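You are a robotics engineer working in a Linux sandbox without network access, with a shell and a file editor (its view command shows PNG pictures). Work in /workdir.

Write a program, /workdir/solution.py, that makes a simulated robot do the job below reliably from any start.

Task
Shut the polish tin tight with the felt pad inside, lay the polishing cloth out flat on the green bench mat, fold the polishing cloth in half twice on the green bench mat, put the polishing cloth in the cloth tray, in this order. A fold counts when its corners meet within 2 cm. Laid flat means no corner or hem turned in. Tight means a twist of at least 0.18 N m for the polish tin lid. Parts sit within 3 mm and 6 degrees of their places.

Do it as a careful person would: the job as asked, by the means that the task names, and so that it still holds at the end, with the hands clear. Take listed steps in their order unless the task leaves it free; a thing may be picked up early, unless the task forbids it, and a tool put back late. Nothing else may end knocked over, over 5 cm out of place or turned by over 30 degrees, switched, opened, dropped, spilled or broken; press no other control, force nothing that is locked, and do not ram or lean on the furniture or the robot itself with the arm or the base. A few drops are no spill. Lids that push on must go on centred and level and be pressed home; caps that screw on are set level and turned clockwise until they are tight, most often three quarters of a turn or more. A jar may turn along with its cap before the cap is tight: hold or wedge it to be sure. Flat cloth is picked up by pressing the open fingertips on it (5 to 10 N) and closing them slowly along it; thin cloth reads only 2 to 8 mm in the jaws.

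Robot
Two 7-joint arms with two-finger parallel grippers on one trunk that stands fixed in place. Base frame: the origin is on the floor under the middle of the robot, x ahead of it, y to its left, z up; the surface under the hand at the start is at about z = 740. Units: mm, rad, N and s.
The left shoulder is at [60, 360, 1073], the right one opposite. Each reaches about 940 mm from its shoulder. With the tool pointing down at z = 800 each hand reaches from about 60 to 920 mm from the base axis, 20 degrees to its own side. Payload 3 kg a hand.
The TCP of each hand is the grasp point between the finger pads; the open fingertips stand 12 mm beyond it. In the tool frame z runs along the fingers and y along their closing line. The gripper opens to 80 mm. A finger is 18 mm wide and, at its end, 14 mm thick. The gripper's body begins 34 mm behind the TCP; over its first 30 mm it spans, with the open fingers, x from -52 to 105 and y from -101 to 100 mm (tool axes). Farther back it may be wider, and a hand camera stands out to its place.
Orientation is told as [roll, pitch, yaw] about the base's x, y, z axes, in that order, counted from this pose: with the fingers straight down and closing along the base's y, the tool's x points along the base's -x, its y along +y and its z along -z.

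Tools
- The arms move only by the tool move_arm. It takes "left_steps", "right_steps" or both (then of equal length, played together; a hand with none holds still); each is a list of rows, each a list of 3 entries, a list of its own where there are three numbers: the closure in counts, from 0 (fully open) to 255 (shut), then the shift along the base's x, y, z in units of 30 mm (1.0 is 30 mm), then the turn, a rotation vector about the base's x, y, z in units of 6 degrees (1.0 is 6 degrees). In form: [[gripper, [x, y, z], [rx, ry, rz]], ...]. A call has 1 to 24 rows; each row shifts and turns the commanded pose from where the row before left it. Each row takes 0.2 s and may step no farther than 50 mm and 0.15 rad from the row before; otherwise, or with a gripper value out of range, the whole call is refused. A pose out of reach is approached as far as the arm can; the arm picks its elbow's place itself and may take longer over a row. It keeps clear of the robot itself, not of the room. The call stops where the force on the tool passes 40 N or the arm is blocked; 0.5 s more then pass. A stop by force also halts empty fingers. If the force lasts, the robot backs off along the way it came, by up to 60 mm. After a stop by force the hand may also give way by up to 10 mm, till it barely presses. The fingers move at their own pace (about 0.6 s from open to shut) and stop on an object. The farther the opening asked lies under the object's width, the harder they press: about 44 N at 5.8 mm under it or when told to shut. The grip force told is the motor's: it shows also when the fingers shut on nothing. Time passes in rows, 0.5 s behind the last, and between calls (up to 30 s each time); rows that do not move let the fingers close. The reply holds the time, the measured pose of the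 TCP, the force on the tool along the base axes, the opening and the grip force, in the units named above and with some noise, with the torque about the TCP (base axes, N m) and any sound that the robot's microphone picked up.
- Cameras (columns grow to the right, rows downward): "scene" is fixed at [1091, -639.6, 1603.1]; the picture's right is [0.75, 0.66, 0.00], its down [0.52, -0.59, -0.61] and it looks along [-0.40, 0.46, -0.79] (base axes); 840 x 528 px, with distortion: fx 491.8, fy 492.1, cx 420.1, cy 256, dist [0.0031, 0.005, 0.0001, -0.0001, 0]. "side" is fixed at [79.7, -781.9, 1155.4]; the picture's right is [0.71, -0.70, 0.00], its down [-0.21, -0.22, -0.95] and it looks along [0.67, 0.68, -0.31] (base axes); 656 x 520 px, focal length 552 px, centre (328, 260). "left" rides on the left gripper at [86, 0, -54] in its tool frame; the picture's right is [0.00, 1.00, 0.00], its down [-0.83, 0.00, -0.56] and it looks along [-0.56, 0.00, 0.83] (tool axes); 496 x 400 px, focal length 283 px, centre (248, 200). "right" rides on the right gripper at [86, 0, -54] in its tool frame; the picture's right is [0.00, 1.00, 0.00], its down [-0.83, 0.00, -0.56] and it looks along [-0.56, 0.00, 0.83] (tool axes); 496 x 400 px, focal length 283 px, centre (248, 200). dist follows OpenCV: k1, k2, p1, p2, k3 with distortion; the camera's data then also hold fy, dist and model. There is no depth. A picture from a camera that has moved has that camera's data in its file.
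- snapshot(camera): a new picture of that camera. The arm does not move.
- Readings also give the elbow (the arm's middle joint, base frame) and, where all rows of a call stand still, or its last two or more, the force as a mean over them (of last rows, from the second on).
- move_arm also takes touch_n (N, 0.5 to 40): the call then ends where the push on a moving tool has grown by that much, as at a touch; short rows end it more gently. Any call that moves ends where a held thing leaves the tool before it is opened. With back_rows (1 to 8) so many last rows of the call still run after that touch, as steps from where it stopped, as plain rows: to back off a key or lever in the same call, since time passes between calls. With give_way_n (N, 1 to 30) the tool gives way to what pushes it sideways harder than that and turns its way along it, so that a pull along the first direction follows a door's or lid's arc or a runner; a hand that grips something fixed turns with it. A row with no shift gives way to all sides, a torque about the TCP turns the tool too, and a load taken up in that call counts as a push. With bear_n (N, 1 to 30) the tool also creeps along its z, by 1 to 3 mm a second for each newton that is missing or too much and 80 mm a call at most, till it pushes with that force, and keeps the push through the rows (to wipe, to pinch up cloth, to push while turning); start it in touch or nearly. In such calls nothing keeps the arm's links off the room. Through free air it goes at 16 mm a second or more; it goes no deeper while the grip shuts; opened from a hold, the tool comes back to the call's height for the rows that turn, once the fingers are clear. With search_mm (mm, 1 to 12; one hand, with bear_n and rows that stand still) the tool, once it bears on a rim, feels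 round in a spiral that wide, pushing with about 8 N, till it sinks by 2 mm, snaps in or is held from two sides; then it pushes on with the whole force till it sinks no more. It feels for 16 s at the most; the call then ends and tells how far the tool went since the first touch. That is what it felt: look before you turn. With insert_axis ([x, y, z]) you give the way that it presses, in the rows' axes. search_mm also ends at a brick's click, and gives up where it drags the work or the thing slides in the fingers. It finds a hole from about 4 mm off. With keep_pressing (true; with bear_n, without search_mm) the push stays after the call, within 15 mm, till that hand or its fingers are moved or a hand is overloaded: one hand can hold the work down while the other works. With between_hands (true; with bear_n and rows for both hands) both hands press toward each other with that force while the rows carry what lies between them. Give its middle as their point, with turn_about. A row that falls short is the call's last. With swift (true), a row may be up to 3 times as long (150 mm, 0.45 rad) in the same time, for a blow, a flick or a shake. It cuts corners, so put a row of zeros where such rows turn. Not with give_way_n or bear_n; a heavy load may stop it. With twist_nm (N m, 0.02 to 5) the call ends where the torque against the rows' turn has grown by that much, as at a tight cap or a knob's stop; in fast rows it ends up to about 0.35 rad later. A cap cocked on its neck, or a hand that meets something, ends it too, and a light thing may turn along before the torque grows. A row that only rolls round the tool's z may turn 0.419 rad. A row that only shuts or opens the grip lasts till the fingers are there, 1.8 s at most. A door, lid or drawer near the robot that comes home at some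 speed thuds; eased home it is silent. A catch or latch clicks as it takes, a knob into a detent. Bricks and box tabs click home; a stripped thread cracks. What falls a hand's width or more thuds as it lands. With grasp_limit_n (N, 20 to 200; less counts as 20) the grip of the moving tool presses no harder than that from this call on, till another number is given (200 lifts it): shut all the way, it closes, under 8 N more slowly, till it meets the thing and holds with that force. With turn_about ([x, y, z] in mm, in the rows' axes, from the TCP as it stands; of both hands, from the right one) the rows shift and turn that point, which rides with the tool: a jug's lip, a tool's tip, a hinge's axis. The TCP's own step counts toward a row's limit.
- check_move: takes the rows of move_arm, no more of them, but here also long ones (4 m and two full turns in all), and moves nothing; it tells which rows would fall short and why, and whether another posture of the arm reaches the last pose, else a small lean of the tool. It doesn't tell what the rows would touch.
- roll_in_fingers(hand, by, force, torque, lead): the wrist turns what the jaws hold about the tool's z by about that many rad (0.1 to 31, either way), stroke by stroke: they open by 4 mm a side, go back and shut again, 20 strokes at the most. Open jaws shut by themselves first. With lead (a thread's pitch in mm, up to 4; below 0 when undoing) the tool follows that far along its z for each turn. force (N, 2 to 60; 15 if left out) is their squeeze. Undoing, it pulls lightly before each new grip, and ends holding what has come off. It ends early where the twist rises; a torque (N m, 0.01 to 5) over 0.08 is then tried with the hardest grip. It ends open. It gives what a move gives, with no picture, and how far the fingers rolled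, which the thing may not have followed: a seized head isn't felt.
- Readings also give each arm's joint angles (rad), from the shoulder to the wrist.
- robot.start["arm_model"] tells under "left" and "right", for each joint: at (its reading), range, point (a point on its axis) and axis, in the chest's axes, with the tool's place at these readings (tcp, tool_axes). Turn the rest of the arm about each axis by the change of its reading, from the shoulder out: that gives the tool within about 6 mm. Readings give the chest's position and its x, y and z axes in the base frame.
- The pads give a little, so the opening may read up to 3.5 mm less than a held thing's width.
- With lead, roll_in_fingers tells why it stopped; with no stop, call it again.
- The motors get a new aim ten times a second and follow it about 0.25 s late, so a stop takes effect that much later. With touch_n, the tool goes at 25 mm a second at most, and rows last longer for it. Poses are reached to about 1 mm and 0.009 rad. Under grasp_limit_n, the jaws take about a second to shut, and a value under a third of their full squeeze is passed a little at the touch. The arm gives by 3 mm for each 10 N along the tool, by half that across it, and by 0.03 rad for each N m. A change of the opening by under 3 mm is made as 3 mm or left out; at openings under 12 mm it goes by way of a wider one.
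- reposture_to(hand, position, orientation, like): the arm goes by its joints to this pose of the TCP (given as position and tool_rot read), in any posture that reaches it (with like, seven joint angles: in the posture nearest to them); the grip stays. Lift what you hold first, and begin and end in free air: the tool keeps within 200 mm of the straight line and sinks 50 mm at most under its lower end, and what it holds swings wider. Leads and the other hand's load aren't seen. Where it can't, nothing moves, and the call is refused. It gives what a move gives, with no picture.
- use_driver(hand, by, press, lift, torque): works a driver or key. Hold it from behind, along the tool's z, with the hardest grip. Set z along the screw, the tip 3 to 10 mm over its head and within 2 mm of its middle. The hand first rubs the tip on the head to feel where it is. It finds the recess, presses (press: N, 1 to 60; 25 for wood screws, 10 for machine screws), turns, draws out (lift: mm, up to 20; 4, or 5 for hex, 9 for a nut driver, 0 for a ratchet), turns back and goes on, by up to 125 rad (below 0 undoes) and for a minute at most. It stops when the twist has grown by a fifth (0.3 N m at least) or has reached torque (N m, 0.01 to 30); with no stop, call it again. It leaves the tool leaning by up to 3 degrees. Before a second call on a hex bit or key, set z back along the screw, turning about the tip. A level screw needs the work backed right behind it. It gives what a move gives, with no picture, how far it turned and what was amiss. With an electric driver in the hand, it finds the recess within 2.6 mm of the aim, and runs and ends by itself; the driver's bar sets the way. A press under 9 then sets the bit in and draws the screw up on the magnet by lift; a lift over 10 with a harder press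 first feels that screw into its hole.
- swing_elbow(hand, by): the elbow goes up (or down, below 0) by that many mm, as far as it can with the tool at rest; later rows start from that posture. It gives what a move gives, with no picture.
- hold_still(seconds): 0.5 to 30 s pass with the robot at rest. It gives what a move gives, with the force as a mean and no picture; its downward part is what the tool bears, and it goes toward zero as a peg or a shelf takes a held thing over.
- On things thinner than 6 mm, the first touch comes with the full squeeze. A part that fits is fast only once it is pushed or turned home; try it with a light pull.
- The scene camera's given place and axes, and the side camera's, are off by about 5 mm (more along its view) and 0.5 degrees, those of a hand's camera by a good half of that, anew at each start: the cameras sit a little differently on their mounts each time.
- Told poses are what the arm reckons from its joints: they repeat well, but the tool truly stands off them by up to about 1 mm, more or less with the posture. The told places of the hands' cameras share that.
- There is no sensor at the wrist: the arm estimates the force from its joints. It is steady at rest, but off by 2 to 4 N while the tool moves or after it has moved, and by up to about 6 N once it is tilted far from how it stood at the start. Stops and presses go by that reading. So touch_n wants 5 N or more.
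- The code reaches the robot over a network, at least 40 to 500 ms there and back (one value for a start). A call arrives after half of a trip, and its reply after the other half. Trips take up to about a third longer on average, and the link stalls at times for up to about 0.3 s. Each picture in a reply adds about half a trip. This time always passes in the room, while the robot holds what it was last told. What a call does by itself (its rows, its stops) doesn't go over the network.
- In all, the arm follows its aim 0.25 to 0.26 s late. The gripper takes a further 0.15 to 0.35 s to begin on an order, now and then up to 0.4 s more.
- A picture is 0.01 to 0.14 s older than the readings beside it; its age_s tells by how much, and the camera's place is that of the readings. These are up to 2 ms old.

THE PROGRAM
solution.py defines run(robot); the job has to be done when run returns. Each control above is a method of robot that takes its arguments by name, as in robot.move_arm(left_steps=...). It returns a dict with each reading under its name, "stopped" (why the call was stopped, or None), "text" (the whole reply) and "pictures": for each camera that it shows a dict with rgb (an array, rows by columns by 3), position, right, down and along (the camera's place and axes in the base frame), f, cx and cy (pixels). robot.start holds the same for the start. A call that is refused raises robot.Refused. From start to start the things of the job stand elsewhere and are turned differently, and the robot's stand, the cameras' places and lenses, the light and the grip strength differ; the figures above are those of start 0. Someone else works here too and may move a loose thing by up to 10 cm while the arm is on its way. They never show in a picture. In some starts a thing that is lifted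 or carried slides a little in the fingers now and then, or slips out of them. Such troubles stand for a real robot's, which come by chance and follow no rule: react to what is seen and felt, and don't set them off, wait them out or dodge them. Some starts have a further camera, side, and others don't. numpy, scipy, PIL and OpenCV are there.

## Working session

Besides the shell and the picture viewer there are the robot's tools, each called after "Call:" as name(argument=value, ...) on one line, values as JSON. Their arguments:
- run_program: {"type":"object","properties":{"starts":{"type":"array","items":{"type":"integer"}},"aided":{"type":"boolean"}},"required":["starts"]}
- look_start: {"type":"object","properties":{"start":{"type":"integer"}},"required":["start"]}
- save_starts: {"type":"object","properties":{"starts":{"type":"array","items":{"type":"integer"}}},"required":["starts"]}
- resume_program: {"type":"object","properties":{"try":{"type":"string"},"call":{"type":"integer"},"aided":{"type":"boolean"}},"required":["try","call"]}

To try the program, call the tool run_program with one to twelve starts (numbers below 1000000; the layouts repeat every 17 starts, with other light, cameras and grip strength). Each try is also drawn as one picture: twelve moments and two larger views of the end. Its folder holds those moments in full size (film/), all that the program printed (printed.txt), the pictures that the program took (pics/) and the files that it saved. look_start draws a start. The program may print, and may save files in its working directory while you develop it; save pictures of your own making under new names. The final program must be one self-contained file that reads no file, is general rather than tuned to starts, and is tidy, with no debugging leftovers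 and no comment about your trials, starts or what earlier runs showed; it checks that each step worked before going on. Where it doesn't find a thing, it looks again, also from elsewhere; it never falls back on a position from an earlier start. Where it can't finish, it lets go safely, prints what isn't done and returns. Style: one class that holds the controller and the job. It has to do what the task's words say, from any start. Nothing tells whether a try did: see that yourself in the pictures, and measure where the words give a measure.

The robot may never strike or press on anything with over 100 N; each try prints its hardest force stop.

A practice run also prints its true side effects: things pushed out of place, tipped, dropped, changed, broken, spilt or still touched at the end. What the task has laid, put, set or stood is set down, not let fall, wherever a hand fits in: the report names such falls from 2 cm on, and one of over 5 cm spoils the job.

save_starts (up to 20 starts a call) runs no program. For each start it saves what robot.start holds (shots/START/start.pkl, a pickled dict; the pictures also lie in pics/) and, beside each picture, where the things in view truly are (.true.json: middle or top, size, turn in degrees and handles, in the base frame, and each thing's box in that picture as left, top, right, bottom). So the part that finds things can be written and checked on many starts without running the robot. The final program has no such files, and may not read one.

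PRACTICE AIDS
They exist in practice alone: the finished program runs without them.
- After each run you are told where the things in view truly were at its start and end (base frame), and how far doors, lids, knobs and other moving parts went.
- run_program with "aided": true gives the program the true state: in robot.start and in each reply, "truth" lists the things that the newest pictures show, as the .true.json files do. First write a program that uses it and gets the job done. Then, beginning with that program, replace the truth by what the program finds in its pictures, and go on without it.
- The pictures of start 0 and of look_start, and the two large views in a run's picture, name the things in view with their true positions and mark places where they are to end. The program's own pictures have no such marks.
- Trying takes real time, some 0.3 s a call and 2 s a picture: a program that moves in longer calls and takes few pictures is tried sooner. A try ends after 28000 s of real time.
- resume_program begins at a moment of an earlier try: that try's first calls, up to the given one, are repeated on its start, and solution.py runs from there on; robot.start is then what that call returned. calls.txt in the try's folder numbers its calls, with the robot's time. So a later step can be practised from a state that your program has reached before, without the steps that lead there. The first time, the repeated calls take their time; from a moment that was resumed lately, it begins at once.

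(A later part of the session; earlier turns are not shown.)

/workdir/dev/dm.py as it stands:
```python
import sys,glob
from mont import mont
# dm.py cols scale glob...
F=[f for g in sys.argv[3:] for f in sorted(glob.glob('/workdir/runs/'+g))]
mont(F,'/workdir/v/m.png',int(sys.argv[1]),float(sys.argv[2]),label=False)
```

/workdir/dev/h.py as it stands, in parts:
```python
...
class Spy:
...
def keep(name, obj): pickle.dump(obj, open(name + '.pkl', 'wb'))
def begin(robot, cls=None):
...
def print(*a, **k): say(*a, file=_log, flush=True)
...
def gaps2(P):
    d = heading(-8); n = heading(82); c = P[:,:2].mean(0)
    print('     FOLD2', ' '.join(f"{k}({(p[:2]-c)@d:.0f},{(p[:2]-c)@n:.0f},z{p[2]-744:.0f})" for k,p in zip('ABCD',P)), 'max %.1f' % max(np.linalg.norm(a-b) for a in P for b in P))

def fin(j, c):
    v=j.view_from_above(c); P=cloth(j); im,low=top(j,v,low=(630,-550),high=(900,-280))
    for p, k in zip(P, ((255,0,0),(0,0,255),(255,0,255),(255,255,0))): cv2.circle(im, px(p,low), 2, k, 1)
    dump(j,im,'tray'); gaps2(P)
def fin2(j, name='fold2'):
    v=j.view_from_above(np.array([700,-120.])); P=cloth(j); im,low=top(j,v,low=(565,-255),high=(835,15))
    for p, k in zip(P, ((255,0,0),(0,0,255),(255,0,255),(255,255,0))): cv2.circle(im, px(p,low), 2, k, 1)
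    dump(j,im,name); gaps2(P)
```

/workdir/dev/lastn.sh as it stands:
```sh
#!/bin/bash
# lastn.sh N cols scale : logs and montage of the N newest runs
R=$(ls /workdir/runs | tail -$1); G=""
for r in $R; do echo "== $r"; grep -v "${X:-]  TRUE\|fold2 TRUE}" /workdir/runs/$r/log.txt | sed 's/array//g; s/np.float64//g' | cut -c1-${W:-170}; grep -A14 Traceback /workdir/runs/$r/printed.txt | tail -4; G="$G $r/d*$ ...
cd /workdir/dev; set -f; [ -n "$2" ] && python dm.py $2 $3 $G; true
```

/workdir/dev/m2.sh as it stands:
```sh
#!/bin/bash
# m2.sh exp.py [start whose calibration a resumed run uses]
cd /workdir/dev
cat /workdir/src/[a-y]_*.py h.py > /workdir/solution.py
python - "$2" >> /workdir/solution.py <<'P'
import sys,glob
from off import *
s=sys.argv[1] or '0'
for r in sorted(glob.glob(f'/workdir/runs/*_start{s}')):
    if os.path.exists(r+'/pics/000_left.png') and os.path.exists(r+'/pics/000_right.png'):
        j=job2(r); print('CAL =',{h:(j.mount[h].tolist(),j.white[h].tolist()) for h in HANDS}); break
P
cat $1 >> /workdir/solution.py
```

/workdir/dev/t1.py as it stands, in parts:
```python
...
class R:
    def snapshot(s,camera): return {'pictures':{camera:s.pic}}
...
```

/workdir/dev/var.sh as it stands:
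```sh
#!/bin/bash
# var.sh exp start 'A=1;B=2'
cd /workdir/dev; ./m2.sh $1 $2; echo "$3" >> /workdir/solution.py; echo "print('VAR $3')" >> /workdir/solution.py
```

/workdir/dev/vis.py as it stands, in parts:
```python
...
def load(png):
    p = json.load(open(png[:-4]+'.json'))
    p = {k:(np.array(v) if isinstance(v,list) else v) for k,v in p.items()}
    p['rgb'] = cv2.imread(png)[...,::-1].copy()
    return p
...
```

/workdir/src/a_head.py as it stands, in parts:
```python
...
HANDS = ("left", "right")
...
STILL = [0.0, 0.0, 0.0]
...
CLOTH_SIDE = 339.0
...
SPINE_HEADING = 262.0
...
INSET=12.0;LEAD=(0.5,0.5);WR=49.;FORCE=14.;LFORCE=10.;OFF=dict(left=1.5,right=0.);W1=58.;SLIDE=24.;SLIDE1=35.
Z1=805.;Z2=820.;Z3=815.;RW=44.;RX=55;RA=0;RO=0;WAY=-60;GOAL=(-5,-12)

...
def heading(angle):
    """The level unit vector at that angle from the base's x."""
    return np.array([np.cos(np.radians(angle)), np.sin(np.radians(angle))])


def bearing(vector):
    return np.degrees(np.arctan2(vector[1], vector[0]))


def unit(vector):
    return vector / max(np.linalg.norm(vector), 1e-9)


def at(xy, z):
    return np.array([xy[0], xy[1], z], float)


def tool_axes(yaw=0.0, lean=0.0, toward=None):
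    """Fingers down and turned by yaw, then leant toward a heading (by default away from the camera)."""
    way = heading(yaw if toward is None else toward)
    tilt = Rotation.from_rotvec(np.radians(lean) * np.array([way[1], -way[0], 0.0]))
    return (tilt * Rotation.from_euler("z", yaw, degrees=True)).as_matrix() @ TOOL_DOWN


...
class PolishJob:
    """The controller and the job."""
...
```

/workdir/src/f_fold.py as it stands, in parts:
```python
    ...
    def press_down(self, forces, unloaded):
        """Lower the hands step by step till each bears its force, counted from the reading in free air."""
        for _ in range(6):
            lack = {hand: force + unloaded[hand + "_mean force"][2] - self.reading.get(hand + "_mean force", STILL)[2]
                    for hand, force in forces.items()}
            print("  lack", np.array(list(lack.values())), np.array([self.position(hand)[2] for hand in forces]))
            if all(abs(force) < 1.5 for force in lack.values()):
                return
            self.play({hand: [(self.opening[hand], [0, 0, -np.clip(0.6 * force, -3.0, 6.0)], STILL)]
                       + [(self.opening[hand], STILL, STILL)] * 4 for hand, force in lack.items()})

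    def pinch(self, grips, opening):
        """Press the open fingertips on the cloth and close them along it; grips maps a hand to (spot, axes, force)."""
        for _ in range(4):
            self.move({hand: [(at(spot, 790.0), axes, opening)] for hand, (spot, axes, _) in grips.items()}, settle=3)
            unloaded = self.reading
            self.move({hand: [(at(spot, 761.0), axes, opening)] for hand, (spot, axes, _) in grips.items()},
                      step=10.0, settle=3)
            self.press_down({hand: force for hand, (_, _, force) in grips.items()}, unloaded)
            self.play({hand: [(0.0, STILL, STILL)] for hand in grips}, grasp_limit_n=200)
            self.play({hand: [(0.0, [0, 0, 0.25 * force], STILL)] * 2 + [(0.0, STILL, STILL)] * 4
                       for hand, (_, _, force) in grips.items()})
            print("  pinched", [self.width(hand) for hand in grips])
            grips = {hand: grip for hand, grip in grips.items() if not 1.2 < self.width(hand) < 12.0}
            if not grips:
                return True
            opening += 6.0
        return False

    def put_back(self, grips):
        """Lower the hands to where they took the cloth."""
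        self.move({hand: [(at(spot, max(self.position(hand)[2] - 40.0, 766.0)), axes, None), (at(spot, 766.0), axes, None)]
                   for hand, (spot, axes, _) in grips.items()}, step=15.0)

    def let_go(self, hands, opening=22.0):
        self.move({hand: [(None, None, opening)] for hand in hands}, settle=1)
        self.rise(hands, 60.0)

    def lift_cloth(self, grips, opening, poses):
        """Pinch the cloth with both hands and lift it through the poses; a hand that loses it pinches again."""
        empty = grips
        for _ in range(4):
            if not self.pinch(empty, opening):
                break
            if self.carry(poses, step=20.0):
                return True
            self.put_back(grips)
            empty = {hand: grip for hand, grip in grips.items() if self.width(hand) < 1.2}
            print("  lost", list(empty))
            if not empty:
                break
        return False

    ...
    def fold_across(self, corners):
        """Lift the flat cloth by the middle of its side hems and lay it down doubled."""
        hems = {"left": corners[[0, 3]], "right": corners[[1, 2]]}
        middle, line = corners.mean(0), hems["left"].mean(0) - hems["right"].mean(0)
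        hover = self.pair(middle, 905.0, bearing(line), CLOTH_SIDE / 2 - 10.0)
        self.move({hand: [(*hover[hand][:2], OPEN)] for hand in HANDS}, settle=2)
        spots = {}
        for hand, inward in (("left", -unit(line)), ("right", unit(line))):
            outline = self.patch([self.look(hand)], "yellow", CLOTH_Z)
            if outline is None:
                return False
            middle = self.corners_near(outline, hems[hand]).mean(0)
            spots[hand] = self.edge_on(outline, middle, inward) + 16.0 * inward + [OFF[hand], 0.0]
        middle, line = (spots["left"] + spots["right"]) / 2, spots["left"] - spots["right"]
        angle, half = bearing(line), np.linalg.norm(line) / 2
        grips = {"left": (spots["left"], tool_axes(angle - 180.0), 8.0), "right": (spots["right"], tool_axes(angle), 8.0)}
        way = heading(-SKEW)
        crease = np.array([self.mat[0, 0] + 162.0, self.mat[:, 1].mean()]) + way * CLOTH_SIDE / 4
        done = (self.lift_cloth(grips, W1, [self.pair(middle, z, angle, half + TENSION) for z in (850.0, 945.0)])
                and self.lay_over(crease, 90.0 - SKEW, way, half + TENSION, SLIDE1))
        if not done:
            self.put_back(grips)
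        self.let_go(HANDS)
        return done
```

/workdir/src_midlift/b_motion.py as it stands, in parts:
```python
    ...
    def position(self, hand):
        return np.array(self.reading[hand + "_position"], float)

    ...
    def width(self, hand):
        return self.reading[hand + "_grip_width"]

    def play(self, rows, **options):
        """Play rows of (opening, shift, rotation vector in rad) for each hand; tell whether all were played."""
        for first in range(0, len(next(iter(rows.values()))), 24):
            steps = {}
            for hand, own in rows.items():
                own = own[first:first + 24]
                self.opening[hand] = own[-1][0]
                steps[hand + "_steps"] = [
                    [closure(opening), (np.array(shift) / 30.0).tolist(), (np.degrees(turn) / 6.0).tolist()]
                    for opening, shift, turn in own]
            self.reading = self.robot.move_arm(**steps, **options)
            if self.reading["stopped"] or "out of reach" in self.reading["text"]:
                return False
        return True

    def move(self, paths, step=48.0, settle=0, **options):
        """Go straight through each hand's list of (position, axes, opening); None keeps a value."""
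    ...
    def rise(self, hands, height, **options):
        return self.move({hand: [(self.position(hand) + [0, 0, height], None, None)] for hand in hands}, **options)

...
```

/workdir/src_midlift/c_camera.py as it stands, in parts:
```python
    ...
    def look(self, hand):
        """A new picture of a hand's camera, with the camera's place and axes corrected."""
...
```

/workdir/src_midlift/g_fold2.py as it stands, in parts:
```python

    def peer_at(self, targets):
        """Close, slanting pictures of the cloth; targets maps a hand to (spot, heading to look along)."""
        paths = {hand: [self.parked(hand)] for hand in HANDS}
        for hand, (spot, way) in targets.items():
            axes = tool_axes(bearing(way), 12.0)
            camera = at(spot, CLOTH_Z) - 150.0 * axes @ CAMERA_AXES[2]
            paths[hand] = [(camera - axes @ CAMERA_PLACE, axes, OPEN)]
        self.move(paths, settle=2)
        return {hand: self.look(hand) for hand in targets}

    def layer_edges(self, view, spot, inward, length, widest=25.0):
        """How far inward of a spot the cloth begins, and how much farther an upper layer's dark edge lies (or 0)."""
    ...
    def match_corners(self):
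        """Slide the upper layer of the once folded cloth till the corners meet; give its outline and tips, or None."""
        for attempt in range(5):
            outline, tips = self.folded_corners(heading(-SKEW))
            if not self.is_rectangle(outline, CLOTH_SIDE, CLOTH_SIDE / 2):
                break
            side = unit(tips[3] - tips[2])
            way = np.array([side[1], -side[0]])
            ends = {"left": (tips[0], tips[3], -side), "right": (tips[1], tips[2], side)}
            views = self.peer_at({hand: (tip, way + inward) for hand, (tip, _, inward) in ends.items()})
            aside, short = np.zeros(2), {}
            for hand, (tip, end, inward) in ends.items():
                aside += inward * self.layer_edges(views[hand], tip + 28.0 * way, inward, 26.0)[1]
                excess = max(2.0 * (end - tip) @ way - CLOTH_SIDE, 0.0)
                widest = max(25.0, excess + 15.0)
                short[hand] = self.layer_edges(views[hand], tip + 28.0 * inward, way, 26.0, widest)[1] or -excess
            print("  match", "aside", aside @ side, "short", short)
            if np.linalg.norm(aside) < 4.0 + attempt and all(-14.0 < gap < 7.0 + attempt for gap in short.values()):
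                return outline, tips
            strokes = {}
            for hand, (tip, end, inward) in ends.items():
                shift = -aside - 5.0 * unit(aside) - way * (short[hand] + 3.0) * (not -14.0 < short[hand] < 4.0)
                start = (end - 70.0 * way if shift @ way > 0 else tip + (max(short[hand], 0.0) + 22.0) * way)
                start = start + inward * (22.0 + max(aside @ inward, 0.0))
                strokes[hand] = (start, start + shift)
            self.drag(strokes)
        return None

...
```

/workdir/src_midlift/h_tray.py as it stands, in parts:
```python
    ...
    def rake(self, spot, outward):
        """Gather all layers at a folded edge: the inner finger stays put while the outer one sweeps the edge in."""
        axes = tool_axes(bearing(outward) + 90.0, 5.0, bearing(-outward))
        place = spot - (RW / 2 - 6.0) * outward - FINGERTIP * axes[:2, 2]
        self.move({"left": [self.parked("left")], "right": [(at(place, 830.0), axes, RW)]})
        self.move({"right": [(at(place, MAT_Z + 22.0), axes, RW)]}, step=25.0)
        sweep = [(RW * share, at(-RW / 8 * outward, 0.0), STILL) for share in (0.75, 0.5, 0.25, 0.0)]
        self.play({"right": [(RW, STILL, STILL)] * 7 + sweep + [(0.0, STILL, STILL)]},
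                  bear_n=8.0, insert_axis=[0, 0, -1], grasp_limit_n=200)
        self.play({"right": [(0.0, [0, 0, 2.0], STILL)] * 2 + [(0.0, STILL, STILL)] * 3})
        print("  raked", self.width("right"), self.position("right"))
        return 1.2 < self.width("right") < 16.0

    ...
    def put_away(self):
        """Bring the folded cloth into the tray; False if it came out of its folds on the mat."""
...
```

```bash
cd /workdir; python3 - <<'E'
import re
s=open('src/f_fold.py').read()
s=s.replace('''            lack = {hand: force + unloaded[hand + "_mean force"][2] - self.reading.get(hand + "_mean force", STILL)[2]
                    for hand, force in forces.items()}
''','''            lack = {hand: force + unloaded[hand] - self.load(hand) for hand, force in forces.items()}
''')
s=s.replace('''            unloaded = self.reading
''','''            unloaded = {hand: self.load(hand) for hand in grips}
''')
s=s.replace('''    def lift_cloth(''','''    def smooth_off(self, way):
        """Let go at a crease, and slide the fingers behind it toward it, which takes up the upper layers' excess."""
        upright = tool_axes(bearing(way) - 90.0)
        self.move({"left": [(None, None, None)], "right": [(self.position("right") - at(3.7 * way, 0.0), upright, None)]},
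                  settle=3)
        unloaded = {hand: self.load(hand) for hand in HANDS}
        self.play({hand: [(opening, at(4.2 * way, 0.0), STILL) for opening in (13.0, 22.0, 30.0)]
                   + [(30.0, STILL, STILL)] * 3 for hand in HANDS})
        self.move({hand: [(at(self.position(hand)[:2] - 3.0 * way, 764.0), None, None)] for hand in HANDS}, settle=3)
        self.press_down(dict.fromkeys(HANDS, 5.0), unloaded)
        self.move({hand: [(self.position(hand) + at(WIPE * way, 0.0), None, None)] for hand in HANDS}, step=3.5, settle=2)
        self.rise(HANDS, 60.0)

    def lift_cloth(''')
open('src/f_fold.py','w').write(s)
s=open('src/b_motion.py').read()
s=s.replace('''    def play(''','''    def load(self, hand):
        """The upward force on a hand, as a mean where the last move ended at rest."""
        return self.reading.get(hand + "_mean force", self.reading[hand + "_force"])[2]

    def play(''')
open('src/b_motion.py','w').write(s)
s=open('src/g_fold2.py').read()
s=s.replace('''        if not done:
            self.put_back(grips)
        self.let_go(HANDS)
        return done''','''        if done:
            self.smooth_off(heading(SPINE_HEADING))
        else:
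            self.put_back(grips)
            self.let_go(HANDS)
        return done''')
s=s.replace('''                excess = max(2.0 * (end - tip) @ way - CLOTH_SIDE, 0.0)
                widest = max(25.0, excess + 15.0)
                short[hand] = self.layer_edges(views[hand], tip + 28.0 * inward, way, 26.0, widest)[1] or -excess
''','''                excess = max(2.0 * (end - tip) @ way - CLOTH_SIDE, 0.0)
                widest = max(25.0, excess + 15.0)
                gap = self.layer_edges(views[hand], tip + 20.0 * inward, way, 26.0, widest)[1]
                short[hand] = gap or -max(excess - 3.0, 0.0 if attempt else 3.0)
''')
s=s.replace('''            if np.linalg.norm(aside) < 4.0 + attempt and all(-14.0 < gap < 7.0 + attempt for gap in short.values()):
                return outline, tips
''','''            fits = {hand: min(3.0 - attempt, 1.0) <= gap < 6.5 + attempt / 2 for hand, gap in short.items()}
            if np.linalg.norm(aside) < 4.5 + attempt / 2 and all(fits.values()):
                return outline, tips
''')
s=s.replace('''                shift = -aside - 5.0 * unit(aside) - way * (short[hand] + 3.0) * (not -14.0 < short[hand] < 4.0)
''','''                shift = -0.8 * aside + way * (4.0 - short[hand]) * (not fits[hand])
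                shift = shift + 3.0 * unit(shift)
''')
s=s.replace("for attempt in range(5):\n            outline, tips = self.folded_corners","for attempt in range(7):\n            outline, tips = self.folded_corners")
s=s.replace('''                strokes[hand] = (start, start + shift)
''','''                if shift.any():
                    strokes[hand] = (start, start + shift)
''')
open('src/g_fold2.py','w').write(s)
s=open('src/h_tray.py').read()
s=s.replace('''        sweep = [(RW * share, at(-RW / 8 * outward, 0.0), STILL) for share in (0.75, 0.5, 0.25, 0.0)]
''','''        sweep = [(opening, at(-2.0 * outward, 0.0), STILL) for opening in (*np.arange(RW - 4.0, 11.0, -4.0), 0.0)]
''')
open('src/h_tray.py','w').write(s)
s=open('src/a_head.py').read()
s=s.replace("GOAL=(-5,-12)","GOAL=(-5,-12);WIPE=9.")
open('src/a_head.py','w').write(s)
E
cat > dev/e85.py <<'E'
def T(j): return np.array(j.robot.truth['polishing cloth']['own_corners'])
class D(Dev):
    def rake(s,*a):
        P=T(s); ok=super().rake(*a); s.look('right'); print('PULL',((T(s)-P)[:,:2]@a[1])); gaps2(T(s)); return ok
    def draw_into_tray(s,o,t):
        super().draw_into_tray(o,t); fin(s,t.mean(0))
def run(robot):
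    j = begin(robot, D); j.mat=np.array([[552,-267],[979,168.]]); fin2(j); print(j.put_away())
E
dev/var.sh e85.py 56 'X=1'
```

```text
(no output)
```

Call:
resume_program(try="132_start56", call=239, aided=true)

```text
start 56: the program ran to its end; ended at 474 s after 24 calls; force stops 0; side effects: none; picture: runs/133_start56/film.png
truly, at the start (base frame, mm): polish tin middle [634.0, 258.0, 760.0], turned -80.0 degrees; felt pad middle [857.0, 350.0, 746.0], turned -60.0 degrees; polish tin lid middle [848.0, 232.0, 746.0], turned -92.0 degrees; polishing cloth middle [765.0, -29.0, 759.0], its own corners [[660.0, 30.0, 745.0], [696.0, -147.0, 745.0], [853.0, -96.0, 745.0], [822.0, 88.0, 745.0]], 33% lying open; green bench mat top [765.0, -50.0, 744.0], turned -90.0 degrees; cloth tray top [765.0, -415.0, 744.0], turned -90.0 degrees; cloth tray middle [765.0, -415.0, 755.0], turned -90.0 degrees
truly, at the end (base frame, mm): polish tin middle [644.0, 253.0, 760.0], turned -107.0 degrees; polish tin lid middle [644.0, 253.0, 776.0], turned -128.0 degrees; polishing cloth middle [763.0, -410.0, 749.0], its own corners [[685.0, -327.0, 750.0], [685.0, -316.0, 745.0], [683.0, -329.0, 747.0], [695.0, -328.0, 748.0]], 26% lying open; green bench mat top [765.0, -50.0, 744.0], turned -90.0 degrees; cloth tray top [765.0, -415.0, 744.0], turned -90.0 degrees; cloth tray middle [765.0, -415.0, 755.0], turned -90.0 degrees
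```

```bash
cd /workdir; tail -3 runs/132_start56/calls.txt; dev/var.sh e85.py 61 'X=1'
```

```text
239 432.4 s move_arm
240 437.6 s move_arm
241 437.7 s snapshot
```

Call:
resume_program(try="119_start61", call=196, aided=true)

```text
start 61: the program ran to its end; ended at 462 s after 24 calls; force stops 0; side effects: none; picture: runs/134_start61/film.png
truly, at the start (base frame, mm): polish tin middle [641.0, 261.0, 760.0], turned -126.0 degrees; felt pad middle [688.0, 371.0, 746.0], turned -117.0 degrees; polish tin lid middle [797.0, 219.0, 746.0], turned -83.0 degrees; polishing cloth middle [765.0, -29.0, 759.0], its own corners [[660.0, 30.0, 745.0], [696.0, -147.0, 745.0], [853.0, -96.0, 745.0], [822.0, 88.0, 745.0]], 33% lying open; green bench mat top [765.0, -50.0, 744.0], turned -90.0 degrees; cloth tray top [765.0, -415.0, 744.0], turned -90.0 degrees; cloth tray middle [765.0, -415.0, 755.0], turned -90.0 degrees
truly, at the end (base frame, mm): polish tin middle [659.0, 256.0, 760.0], turned 171.0 degrees; felt pad middle [661.0, 256.0, 773.0], turned 180.0 degrees; polish tin lid middle [659.0, 256.0, 776.0], turned -151.0 degrees; polishing cloth middle [766.0, -417.0, 749.0], its own corners [[672.0, -343.0, 749.0], [689.0, -335.0, 745.0], [697.0, -331.0, 746.0], [688.0, -331.0, 748.0]], 27% lying open; green bench mat top [765.0, -50.0, 744.0], turned -90.0 degrees; cloth tray top [765.0, -415.0, 744.0], turned -90.0 degrees; cloth tray middle [765.0, -415.0, 755.0], turned -90.0 degrees
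```

```bash
cd /workdir; X='TRUE\|tray' dev/lastn.sh 2 5 1.0
```

```text
== 133_start56
VAR X=1
     FOLD2 A(-5,-0,z4) B(3,-2,z1) C(-3,0,z3) D(5,2,z4) max 10.0
  rect [174.5 178.8] 0.99
  raked 3.2 [ 736.7 -187.8  760.9]
PULL [3.7 0.  1.9 3.9]
     FOLD2 A(-4,-2,z5) B(2,0,z1) C(-3,1,z2) D(5,1,z4) max 9.1
     FOLD2 A(-2,-2,z6) B(-3,9,z1) C(-3,-5,z3) D(8,-2,z4) max 15.9
  rect [169.1 177.9] 0.96
True
== 134_start61
VAR X=1
     FOLD2 A(-7,4,z5) B(0,-7,z1) C(9,-1,z2) D(-2,4,z3) max 16.8
  rect [175.6 179.1] 1.02
  raked 11.1 [ 743.1 -183.9  759.8]
PULL [ 0.3  0.  -0.8  0.1]
     FOLD2 A(-9,3,z5) B(2,-7,z1) C(8,-1,z2) D(-2,4,z3) max 17.3
     FOLD2 A(-13,-10,z5) B(2,0,z1) C(10,5,z2) D(1,4,z4) max 27.9
  rect [175. 186.] 1.01
True
```

```bash
cd /workdir; cat > dev/e86.py <<'E'
def T(j): return np.array(j.robot.truth['polishing cloth']['own_corners'])
def hand(j,name,h):
    im=j.look(h)['rgb'].clip(0,255).astype(np.uint8)[...,::-1]; cv2.imwrite(f'd{j.robot.n:03d}_{name}{h[0]}.png', cv2.resize(im[100:400,48:448],None,fx=.9,fy=.9,interpolation=cv2.INTER_AREA))
def scene(j,name):
    p=j.robot.snapshot(camera='scene')['pictures']['scene']; pos=j.position('right')+[-50,70,-10]; s=np.array([p['right'],p['down'],p['along']])@(pos-p['position']); u,v=(np.array([p['cx'],p['cy']])+p['f']*s[:2]/s[2]).astype(int)
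    cv2.imwrite(f'd{j.robot.n:03d}_{name}.png',cv2.resize(p['rgb'][max(v-54,0):v+54,u-72:u+72,::-1],(360,270),interpolation=cv2.INTER_CUBIC))
class D(Dev):
    trace=False
    def rake(s,*a):
        P=T(s); ok=super().rake(*a); hand(s,'rake','right'); gaps2(T(s)); s.trace=True; return ok
    def move(s,paths,**k):
        if not s.trace: return super().move(paths,**k)
        s.trace=False
        for g in paths['right']:
            super().move({'right':[g]},**k); hand(s,'w','right'); print(s.position('right'),s.width('right')); gaps2(T(s))
        return True
    def let_go(s,*a):
        hand(s,'open','right'); gaps2(T(s)); super().let_go(*a)
    def draw_into_tray(s,o,t):
        super().draw_into_tray(o,t); fin(s,t.mean(0))
def run(robot):
    j = begin(robot, D); j.mat=np.array([[552,-267],[979,168.]]); print(j.put_away())
E
dev/var.sh e86.py 61 'X=1'
```

```text
(no output)
```

Call:
resume_program(try="119_start61", call=196, aided=true)

```text
start 61: the program ran to its end; ended at 470 s after 33 calls; force stops 0; side effects: none; picture: runs/135_start61/film.png
truly, at the start (base frame, mm): polish tin middle [641.0, 261.0, 760.0], turned -126.0 degrees; felt pad middle [688.0, 371.0, 746.0], turned -117.0 degrees; polish tin lid middle [797.0, 219.0, 746.0], turned -83.0 degrees; polishing cloth middle [765.0, -29.0, 759.0], its own corners [[660.0, 30.0, 745.0], [696.0, -147.0, 745.0], [853.0, -96.0, 745.0], [822.0, 88.0, 745.0]], 33% lying open; green bench mat top [765.0, -50.0, 744.0], turned -90.0 degrees; cloth tray top [765.0, -415.0, 744.0], turned -90.0 degrees; cloth tray middle [765.0, -415.0, 755.0], turned -90.0 degrees
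truly, at the end (base frame, mm): polish tin middle [659.0, 256.0, 760.0], turned 171.0 degrees; polish tin lid middle [659.0, 256.0, 776.0], turned -151.0 degrees; polishing cloth middle [766.0, -420.0, 749.0], its own corners [[673.0, -343.0, 749.0], [687.0, -336.0, 745.0], [699.0, -336.0, 747.0], [688.0, -335.0, 748.0]], 27% lying open; green bench mat top [765.0, -50.0, 744.0], turned -90.0 degrees; cloth tray top [765.0, -415.0, 744.0], turned -90.0 degrees; cloth tray middle [765.0, -415.0, 755.0], turned -90.0 degrees
```

```bash
cd /workdir; X='TRUE\|tray' dev/lastn.sh 1 4 1.0
```

```text
== 135_start61
VAR X=1
  rect [175.5 178.9] 1.02
  raked 10.4 [ 745.1 -186.   762.3]
     FOLD2 A(-7,3,z5) B(1,-6,z1) C(8,-1,z2) D(-2,5,z3) max 16.4
[ 743.2 -189.8  789.5] 8.2
     FOLD2 A(-7,2,z5) B(-2,-4,z1) C(9,-2,z3) D(-1,4,z4) max 16.3
[ 741.7 -225.6  805. ] 8.2
     FOLD2 A(-6,3,z5) B(-2,-3,z1) C(9,-3,z3) D(-0,3,z4) max 16.2
[ 741.3 -341.6  820.5] 8.2
     FOLD2 A(-9,-1,z6) B(-2,-0,z1) C(10,-2,z3) D(1,4,z4) max 18.5
[ 770.7 -393.1  814.6] 8.2
     FOLD2 A(-13,-2,z9) B(-1,-0,z1) C(11,-1,z2) D(2,3,z3) max 25.1
[ 799.4 -441.   795.1] 8.2
     FOLD2 A(-13,-7,z5) B(0,1,z1) C(12,3,z2) D(1,3,z4) max 26.9
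[ 817.1 -471.2  769.9] 8.3
     FOLD2 A(-13,-8,z5) B(0,1,z1) C(12,3,z2) D(1,3,z4) max 27.1
     FOLD2 A(-13,-8,z5) B(0,1,z1) C(12,3,z3) D(1,3,z4) max 27.0
     FOLD2 A(-13,-7,z5) B(0,2,z1) C(12,3,z3) D(1,3,z4) max 27.0
  rect [173.1 183.1] 1.0
True
```

View /workdir/v/m.png

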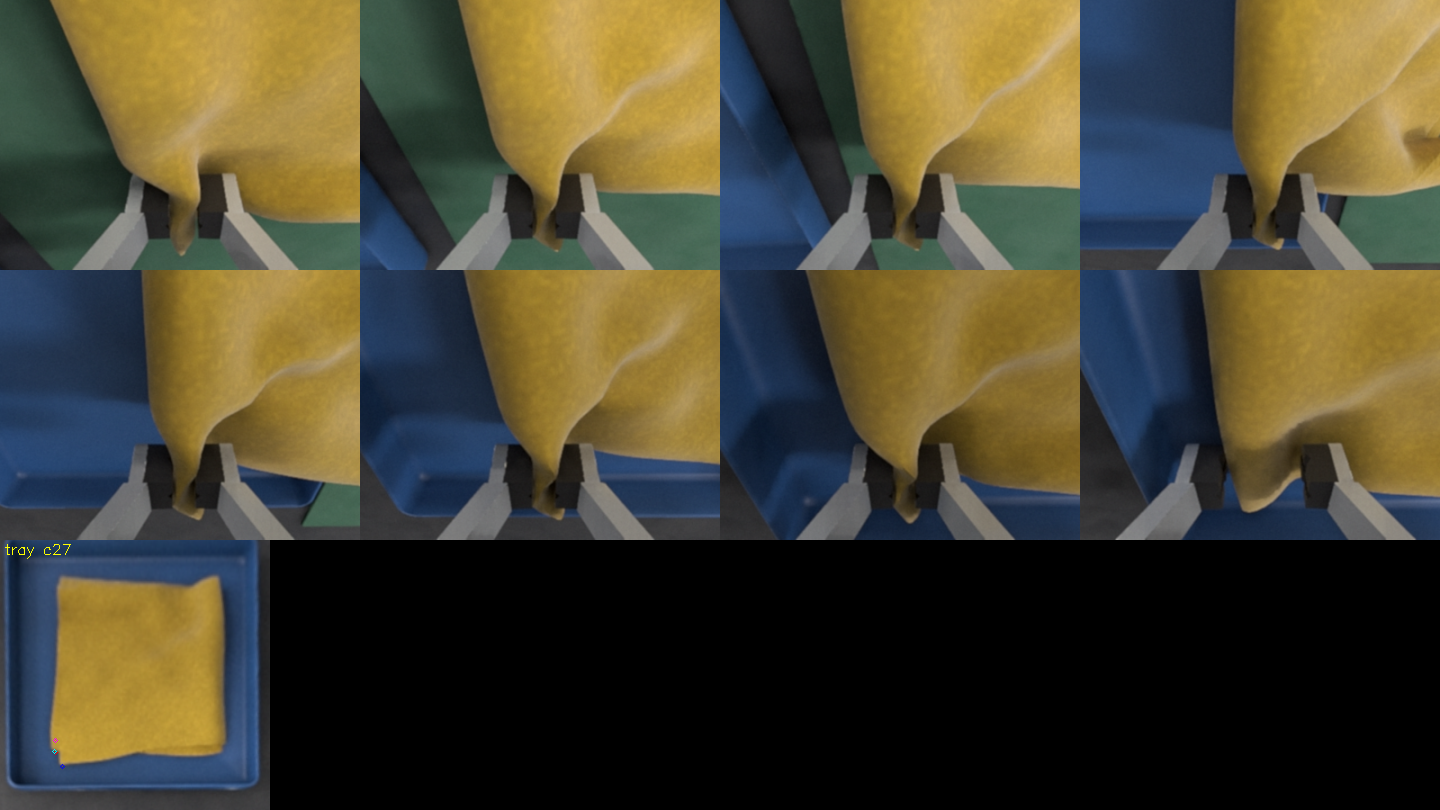

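```bash
cd /workdir; sed -i 's/WIPE=9\./WIPE=7./' src/a_head.py; python3 - <<'E'
s=open('src/g_fold2.py').read()
s=s.replace("def peer_at(self, targets):","def peer_at(self, targets, lean=12.0):").replace("tool_axes(bearing(way), 12.0)","tool_axes(bearing(way), lean)")
open('src/g_fold2.py','w').write(s)
E
cat > dev/e74.py <<'E'
class D(Dev):
    def pinch(s,grips,*a):
        P=np.array(s.robot.truth['polishing cloth']['own_corners']); ok=PolishJob.pinch(s,grips,*a)
        s.look('left'); Q=np.array(s.robot.truth['polishing cloth']['own_corners']); print('PULL',np.linalg.norm((P-Q)[:,:2],axis=1)); return ok
    def close(s,name,h,ways):
        P=np.array(s.robot.truth['polishing cloth']['own_corners']); V=[s.peer_at({h:(P[:,:2].mean(0),heading(w))},0.)[h] for w in ways]
        for v in V: v['rgb']=v['rgb'].astype(np.float16)
        keep(f'{name}{s.robot.n}',dict(V=V,P=P,top=s.va))
    def fold_along(s,*a):
        ok=super().fold_along(*a); fin2(s); s.close('mat','left',(-8,-53,-98)); return ok
    def draw_into_tray(s,o,t):
        super().draw_into_tray(o,t); fin(s,t.mean(0)); s.close('tray','right',(0,-45,-90))
def run(robot):
    D(Spy(robot)).run()
E
dev/var.sh e74.py 0 'X=1'; cat > dev/full.sh <<'E'
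#!/bin/bash
n=${1:-$(ls /workdir/runs | tail -1 | cut -c1-3)}
for r in /workdir/runs/${n}_*; do L=$r/log.txt; echo "$(basename $r | cut -c10-) n$(grep -c 'spread TRUE' $L) m$(grep -c ' match ' $L)$(grep T-B $L | tail -1 | cut -c9- | tr -s ' ') e$(grep ' edges' $L | tail -1 | tr -d '[]' | awk '{printf "%.0f,%.0f",$3,$5}') st$(sed -n '/MID/,$p' $L | grep -c 'stop=') w$(grep "pinched" $L | tail -1| sed 's/[^0-9. ]//g' | tr -s ' ') $(grep PULL $L | tail -1 | cut -c5- | tr -s ' ') $(grep FOLD2 $L | cut -c12- | sed 's/,z[-0-9]*//g' | tr '\n' '|') $(grep 'raked' $L | awk '{printf "r%s ",$2}') $(grep -c 'left the tool' $L)slip $(grep Stopped $L)"; grep -A24 Traceback $r/printed.txt | tail -3; done
E
cat dev/tin.sh
```

```text
#!/bin/bash
n=${1:-$(ls /workdir/runs | tail -1 | cut -c1-3)}
for r in /workdir/runs/${n}_*; do echo "$(basename $r): $(grep -E 'gripped|touch|pressed|turned|total|left the|pad\?|OOR' $r/log.txt | awk '/gripped/{printf "g%s/%s ",$2,$3} /   touch/{gsub(/]/,"");printf "t%s ",$(NF-1)} /pressed \[/{split($0,a,"]"); n=split(a[1],b," "); printf "p%s ",b[n]} /   turned/{printf "r%s%s ",$2,substr($NF,1,1)} /total/{printf "=%d ",$2} /left the/{printf "SLIP "} /OOR/{printf "OOR "} /pad\?/{printf "c%.2f ",$2}')"; grep -A14 Traceback $r/printed.txt | tail -1; done
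```

Call:
run_program(starts=[70,71,72,73,74,75,76,77,78,79,80,81], aided=true)

```text
start 70: the program ran to its end; ended at 447 s after 260 calls; force stops 1, the hardest at 40 N; side effects: none; picture: runs/136_start70/film.png
truly, at the start (base frame, mm): polish tin middle [633.0, 241.0, 760.0], turned -107.0 degrees; felt pad middle [719.0, 248.0, 746.0], turned -114.0 degrees; polish tin lid middle [827.0, 230.0, 746.0], turned -102.0 degrees; polishing cloth middle [765.0, -29.0, 759.0], its own corners [[660.0, 30.0, 745.0], [696.0, -147.0, 745.0], [853.0, -96.0, 745.0], [822.0, 88.0, 745.0]], 33% lying open; green bench mat top [765.0, -50.0, 744.0], turned -90.0 degrees; cloth tray top [765.0, -415.0, 744.0], turned -90.0 degrees
truly, at the end (base frame, mm): polish tin middle [651.0, 240.0, 760.0], turned -121.0 degrees; felt pad middle [653.0, 240.0, 773.0], turned -128.0 degrees; polish tin lid middle [651.0, 240.0, 776.0], turned -122.0 degrees; polishing cloth middle [764.0, -410.0, 751.0], its own corners [[703.0, -322.0, 750.0], [712.0, -311.0, 745.0], [705.0, -309.0, 747.0], [712.0, -311.0, 749.0]], 26% lying open; green bench mat top [765.0, -50.0, 744.0], turned -90.0 degrees; cloth tray top [765.0, -415.0, 744.0], turned -90.0 degrees; cloth tray middle [765.0, -415.0, 755.0], turned -90.0 degrees

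start 71: the program ran to its end; ended at 414 s after 235 calls; force stops 0; side effects: none; picture: runs/136_start71/film.png
truly, at the start (base frame, mm): polish tin middle [674.0, 214.0, 760.0], turned -89.0 degrees; felt pad middle [747.0, 285.0, 746.0], turned -83.0 degrees; polish tin lid middle [827.0, 219.0, 746.0], turned -91.0 degrees; polishing cloth middle [765.0, -29.0, 759.0], its own corners [[660.0, 30.0, 745.0], [696.0, -147.0, 745.0], [853.0, -96.0, 745.0], [822.0, 88.0, 745.0]], 33% lying open; green bench mat top [765.0, -50.0, 744.0], turned -90.0 degrees; cloth tray top [765.0, -415.0, 744.0], turned -90.0 degrees; cloth tray middle [765.0, -415.0, 755.0], turned -90.0 degrees
truly, at the end (base frame, mm): polish tin middle [693.0, 210.0, 760.0], turned -122.0 degrees; felt pad middle [693.0, 208.0, 773.0], turned -116.0 degrees; polish tin lid middle [693.0, 210.0, 776.0], turned -137.0 degrees; polishing cloth middle [765.0, -416.0, 749.0], its own corners [[689.0, -320.0, 748.0], [715.0, -325.0, 745.0], [708.0, -323.0, 746.0], [697.0, -319.0, 748.0]], 27% lying open; green bench mat top [765.0, -50.0, 744.0], turned -90.0 degrees; cloth tray top [765.0, -415.0, 744.0], turned -90.0 degrees; cloth tray middle [765.0, -415.0, 755.0], turned -90.0 degrees

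start 72: the program ran to its end; ended at 489 s after 274 calls; force stops 0; side effects: none; picture: runs/136_start72/film.png
truly, at the start (base frame, mm): polish tin middle [658.0, 248.0, 760.0], turned -102.0 degrees; felt pad middle [732.0, 351.0, 746.0], turned -63.0 degrees; polish tin lid middle [756.0, 230.0, 746.0], turned -118.0 degrees; polishing cloth middle [765.0, -29.0, 759.0], its own corners [[660.0, 30.0, 745.0], [696.0, -147.0, 745.0], [853.0, -97.0, 745.0], [822.0, 87.0, 745.0]], 33% lying open; green bench mat top [765.0, -50.0, 744.0], turned -90.0 degrees; cloth tray top [765.0, -415.0, 744.0], turned -90.0 degrees; cloth tray middle [765.0, -415.0, 755.0], turned -90.0 degrees
truly, at the end (base frame, mm): polish tin middle [679.0, 245.0, 760.0], turned -115.0 degrees; felt pad middle [680.0, 244.0, 773.0], turned -76.0 degrees; polish tin lid middle [679.0, 245.0, 776.0], turned -138.0 degrees; polishing cloth middle [771.0, -409.0, 750.0], its own corners [[728.0, -323.0, 751.0], [702.0, -323.0, 745.0], [718.0, -296.0, 745.0], [720.0, -309.0, 747.0]], 28% lying open; green bench mat top [765.0, -50.0, 744.0], turned -90.0 degrees; cloth tray top [766.0, -404.0, 744.0], turned -89.0 degrees; cloth tray middle [766.0, -404.0, 755.0], turned -89.0 degrees

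start 73: the program ran to its end; ended at 469 s after 270 calls; force stops 1, the hardest at 40 N; side effects: none; picture: runs/136_start73/film.png
truly, at the start (base frame, mm): polish tin middle [634.0, 258.0, 760.0], turned -80.0 degrees; felt pad middle [857.0, 350.0, 746.0], turned -60.0 degrees; polish tin lid middle [848.0, 232.0, 746.0], turned -92.0 degrees; polishing cloth middle [765.0, -29.0, 759.0], its own corners [[660.0, 30.0, 745.0], [696.0, -147.0, 745.0], [853.0, -96.0, 745.0], [822.0, 88.0, 745.0]], 33% lying open; green bench mat top [765.0, -50.0, 744.0], turned -90.0 degrees; cloth tray top [765.0, -415.0, 744.0], turned -90.0 degrees; cloth tray middle [765.0, -415.0, 755.0], turned -90.0 degrees
truly, at the end (base frame, mm): polish tin middle [737.0, 225.0, 760.0], turned -89.0 degrees; felt pad middle [738.0, 225.0, 773.0], turned -66.0 degrees; polish tin lid middle [737.0, 225.0, 776.0], turned -108.0 degrees; polishing cloth middle [768.0, -412.0, 749.0], its own corners [[689.0, -324.0, 750.0], [690.0, -329.0, 746.0], [697.0, -326.0, 747.0], [696.0, -323.0, 748.0]], 26% lying open; green bench mat top [765.0, -50.0, 744.0], turned -90.0 degrees; cloth tray top [765.0, -415.0, 744.0], turned -90.0 degrees; cloth tray middle [765.0, -415.0, 755.0], turned -90.0 degrees

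start 74: the program ran to its end; ended at 463 s after 266 calls; force stops 1, the hardest at 40 N; side effects: none; picture: runs/136_start74/film.png
truly, at the start (base frame, mm): polish tin middle [665.0, 236.0, 760.0], turned -109.0 degrees; felt pad middle [769.0, 316.0, 746.0], turned -82.0 degrees; polish tin lid middle [804.0, 225.0, 746.0], turned -89.0 degrees; polishing cloth middle [765.0, -29.0, 759.0], its own corners [[660.0, 30.0, 745.0], [696.0, -147.0, 745.0], [853.0, -96.0, 745.0], [822.0, 88.0, 745.0]], 33% lying open; green bench mat top [765.0, -50.0, 744.0], turned -90.0 degrees; cloth tray top [765.0, -415.0, 744.0], turned -90.0 degrees; cloth tray middle [765.0, -415.0, 755.0], turned -90.0 degrees
truly, at the end (base frame, mm): polish tin middle [680.0, 230.0, 760.0], turned -134.0 degrees; felt pad middle [682.0, 229.0, 773.0], turned -106.0 degrees; polish tin lid middle [680.0, 230.0, 776.0], turned -121.0 degrees; polishing cloth middle [773.0, -405.0, 749.0], its own corners [[716.0, -308.0, 750.0], [712.0, -314.0, 745.0], [709.0, -305.0, 747.0], [717.0, -307.0, 748.0]], 27% lying open; green bench mat top [765.0, -50.0, 744.0], turned -90.0 degrees; cloth tray top [765.0, -407.0, 744.0], turned -90.0 degrees; cloth tray middle [765.0, -407.0, 755.0], turned -90.0 degrees

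start 75: the program ran to its end; ended at 680 s after 348 calls; force stops 0; side effects: none; picture: runs/136_start75/film.png
truly, at the start (base frame, mm): polish tin middle [677.0, 254.0, 760.0], turned -60.0 degrees; felt pad middle [742.0, 377.0, 746.0], turned -62.0 degrees; polish tin lid middle [825.0, 229.0, 746.0], turned -93.0 degrees; polishing cloth middle [765.0, -29.0, 759.0], its own corners [[660.0, 30.0, 745.0], [696.0, -147.0, 745.0], [853.0, -96.0, 745.0], [822.0, 88.0, 745.0]], 33% lying open; green bench mat top [765.0, -50.0, 744.0], turned -90.0 degrees; cloth tray top [765.0, -415.0, 744.0], turned -90.0 degrees; cloth tray middle [765.0, -415.0, 755.0], turned -90.0 degrees
truly, at the end (base frame, mm): polish tin middle [688.0, 250.0, 760.0], turned -72.0 degrees; felt pad middle [689.0, 250.0, 773.0], turned -74.0 degrees; polish tin lid middle [688.0, 250.0, 776.0], turned -112.0 degrees; polishing cloth middle [776.0, -405.0, 749.0], its own corners [[714.0, -316.0, 750.0], [730.0, -307.0, 745.0], [729.0, -302.0, 747.0], [724.0, -302.0, 748.0]], 27% lying open; green bench mat top [765.0, -50.0, 744.0], turned -90.0 degrees; cloth tray top [776.0, -397.0, 744.0], turned -88.0 degrees; cloth tray middle [776.0, -397.0, 755.0], turned -88.0 degrees

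start 76: the program ran to its end; ended at 439 s after 227 calls; force stops 0; side effects: none; picture: runs/136_start76/film.png
truly, at the start (base frame, mm): polish tin middle [643.0, 227.0, 760.0], turned -96.0 degrees; felt pad middle [763.0, 354.0, 746.0], turned -60.0 degrees; polish tin lid middle [762.0, 238.0, 746.0], turned -73.0 degrees; polishing cloth middle [765.0, -29.0, 759.0], its own corners [[660.0, 30.0, 745.0], [696.0, -147.0, 745.0], [853.0, -96.0, 745.0], [822.0, 88.0, 745.0]], 33% lying open; green bench mat top [765.0, -50.0, 744.0], turned -90.0 degrees; cloth tray top [765.0, -415.0, 744.0], turned -90.0 degrees; scrap tray middle [735.0, 890.0, 757.0], turned -90.0 degrees; cloth tray middle [765.0, -415.0, 755.0], turned -90.0 degrees
truly, at the end (base frame, mm): polish tin middle [655.0, 222.0, 760.0], turned -124.0 degrees; felt pad middle [657.0, 221.0, 773.0], turned -87.0 degrees; polish tin lid middle [655.0, 222.0, 776.0], turned -108.0 degrees; polishing cloth middle [765.0, -420.0, 750.0], its own corners [[679.0, -330.0, 745.0], [699.0, -336.0, 745.0], [704.0, -335.0, 746.0], [686.0, -332.0, 745.0]], 25% lying open; green bench mat top [765.0, -50.0, 744.0], turned -90.0 degrees; cloth tray top [765.0, -415.0, 744.0], turned -90.0 degrees; cloth tray middle [765.0, -415.0, 755.0], turned -90.0 degrees

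start 77: the program ran to its end; ended at 478 s after 254 calls; force stops 0; side effects: none; picture: runs/136_start77/film.png
truly, at the start (base frame, mm): polish tin middle [662.0, 237.0, 760.0], turned -115.0 degrees; felt pad middle [740.0, 241.0, 746.0], turned -95.0 degrees; polish tin lid middle [840.0, 257.0, 746.0], turned -87.0 degrees; polishing cloth middle [765.0, -29.0, 759.0], its own corners [[660.0, 30.0, 745.0], [696.0, -147.0, 745.0], [853.0, -97.0, 745.0], [822.0, 87.0, 745.0]], 33% lying open; green bench mat top [765.0, -50.0, 744.0], turned -90.0 degrees; cloth tray top [765.0, -415.0, 744.0], turned -90.0 degrees; cloth tray middle [765.0, -415.0, 755.0], turned -90.0 degrees
truly, at the end (base frame, mm): polish tin middle [678.0, 231.0, 760.0], turned -142.0 degrees; felt pad middle [678.0, 231.0, 773.0], turned -122.0 degrees; polish tin lid middle [678.0, 231.0, 776.0], turned -122.0 degrees; polishing cloth middle [769.0, -411.0, 749.0], its own corners [[694.0, -318.0, 750.0], [710.0, -318.0, 745.0], [702.0, -320.0, 747.0], [702.0, -318.0, 748.0]], 26% lying open; green bench mat top [765.0, -50.0, 744.0], turned -90.0 degrees; cloth tray top [765.0, -415.0, 744.0], turned -90.0 degrees; cloth tray middle [765.0, -415.0, 755.0], turned -90.0 degrees

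start 78: the program ran to its end; ended at 386 s after 231 calls; force stops 0; side effects: none; picture: runs/136_start78/film.png
truly, at the start (base frame, mm): polish tin middle [641.0, 261.0, 760.0], turned -126.0 degrees; felt pad middle [688.0, 371.0, 746.0], turned -117.0 degrees; polish tin lid middle [797.0, 219.0, 746.0], turned -83.0 degrees; polishing cloth middle [765.0, -29.0, 759.0], its own corners [[660.0, 30.0, 745.0], [696.0, -147.0, 745.0], [853.0, -96.0, 745.0], [822.0, 88.0, 745.0]], 33% lying open; green bench mat top [765.0, -50.0, 744.0], turned -90.0 degrees; cloth tray top [765.0, -415.0, 744.0], turned -90.0 degrees; cloth tray middle [765.0, -415.0, 755.0], turned -90.0 degrees
truly, at the end (base frame, mm): polish tin middle [650.0, 252.0, 760.0], turned -148.0 degrees; felt pad middle [652.0, 252.0, 773.0], turned -139.0 degrees; polish tin lid middle [650.0, 252.0, 776.0], turned -112.0 degrees; polishing cloth middle [759.0, -417.0, 748.0], its own corners [[693.0, -336.0, 750.0], [676.0, -335.0, 745.0], [678.0, -325.0, 746.0], [684.0, -332.0, 748.0]], 27% lying open; green bench mat top [765.0, -50.0, 744.0], turned -90.0 degrees; cloth tray top [765.0, -415.0, 744.0], turned -90.0 degrees; cloth tray middle [765.0, -415.0, 755.0], turned -90.0 degrees

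start 79: the program ran to its end; ended at 559 s after 267 calls; force stops 0; side effects: none; picture: runs/136_start79/film.png
truly, at the start (base frame, mm): polish tin middle [745.0, 230.0, 760.0], turned -119.0 degrees; felt pad middle [833.0, 360.0, 746.0], turned -63.0 degrees; polish tin lid middle [849.0, 232.0, 746.0], turned -77.0 degrees; polishing cloth middle [765.0, -29.0, 759.0], its own corners [[660.0, 30.0, 745.0], [696.0, -147.0, 745.0], [853.0, -96.0, 745.0], [822.0, 88.0, 745.0]], 33% lying open; green bench mat top [765.0, -50.0, 744.0], turned -90.0 degrees; cloth tray top [765.0, -415.0, 744.0], turned -90.0 degrees; scrap tray middle [735.0, 890.0, 757.0], turned -90.0 degrees
truly, at the end (base frame, mm): polish tin middle [761.0, 224.0, 760.0], turned 180.0 degrees; felt pad middle [760.0, 222.0, 773.0], turned -125.0 degrees; polish tin lid middle [761.0, 224.0, 776.0], turned -148.0 degrees; polishing cloth middle [774.0, -407.0, 750.0], its own corners [[719.0, -312.0, 750.0], [715.0, -313.0, 745.0], [715.0, -312.0, 747.0], [710.0, -310.0, 748.0]], 27% lying open; green bench mat top [765.0, -50.0, 744.0], turned -90.0 degrees; cloth tray top [765.0, -415.0, 744.0], turned -90.0 degrees; cloth tray middle [765.0, -415.0, 755.0], turned -90.0 degrees

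start 80: the program ran to its end; ended at 485 s after 278 calls; force stops 0; side effects: none; picture: runs/136_start80/film.png
truly, at the start (base frame, mm): polish tin middle [654.0, 242.0, 760.0], turned -108.0 degrees; felt pad middle [735.0, 303.0, 746.0], turned -108.0 degrees; polish tin lid middle [850.0, 252.0, 746.0], turned -105.0 degrees; polishing cloth middle [765.0, -29.0, 759.0], its own corners [[660.0, 30.0, 745.0], [696.0, -147.0, 745.0], [853.0, -96.0, 745.0], [822.0, 88.0, 745.0]], 33% lying open; green bench mat top [765.0, -50.0, 744.0], turned -90.0 degrees; cloth tray top [765.0, -415.0, 744.0], turned -90.0 degrees
truly, at the end (base frame, mm): polish tin middle [662.0, 243.0, 760.0], turned -141.0 degrees; felt pad middle [662.0, 242.0, 773.0], turned -137.0 degrees; polish tin lid middle [662.0, 243.0, 776.0], turned -148.0 degrees; polishing cloth middle [770.0, -415.0, 749.0], its own corners [[686.0, -329.0, 750.0], [703.0, -330.0, 745.0], [694.0, -330.0, 746.0], [695.0, -329.0, 748.0]], 26% lying open; green bench mat top [765.0, -50.0, 744.0], turned -90.0 degrees; cloth tray top [765.0, -415.0, 744.0], turned -90.0 degrees; cloth tray middle [765.0, -415.0, 755.0], turned -90.0 degrees

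start 81: the program ran to its end; ended at 576 s after 350 calls; force stops 1, the hardest at 40 N; side effects: none; picture: runs/136_start81/film.png
truly, at the start (base frame, mm): polish tin middle [729.0, 239.0, 760.0], turned -95.0 degrees; felt pad middle [846.0, 340.0, 746.0], turned -59.0 degrees; polish tin lid middle [824.0, 233.0, 746.0], turned -81.0 degrees; polishing cloth middle [765.0, -29.0, 759.0], its own corners [[660.0, 30.0, 745.0], [696.0, -147.0, 745.0], [853.0, -96.0, 745.0], [822.0, 88.0, 745.0]], 33% lying open; green bench mat top [765.0, -50.0, 744.0], turned -90.0 degrees; cloth tray top [765.0, -415.0, 744.0], turned -90.0 degrees; cloth tray middle [765.0, -415.0, 755.0], turned -90.0 degrees
truly, at the end (base frame, mm): polish tin middle [751.0, 233.0, 760.0], turned -174.0 degrees; felt pad middle [751.0, 233.0, 773.0], turned -121.0 degrees; polish tin lid middle [751.0, 233.0, 776.0], turned -169.0 degrees; polishing cloth middle [763.0, -410.0, 749.0], its own corners [[684.0, -337.0, 750.0], [699.0, -321.0, 745.0], [691.0, -314.0, 747.0], [690.0, -317.0, 748.0]], 28% lying open; green bench mat top [765.0, -50.0, 744.0], turned -90.0 degrees; cloth tray top [765.0, -415.0, 744.0], turned -90.0 degrees; cloth tray middle [765.0, -415.0, 755.0], turned -90.0 degrees
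```

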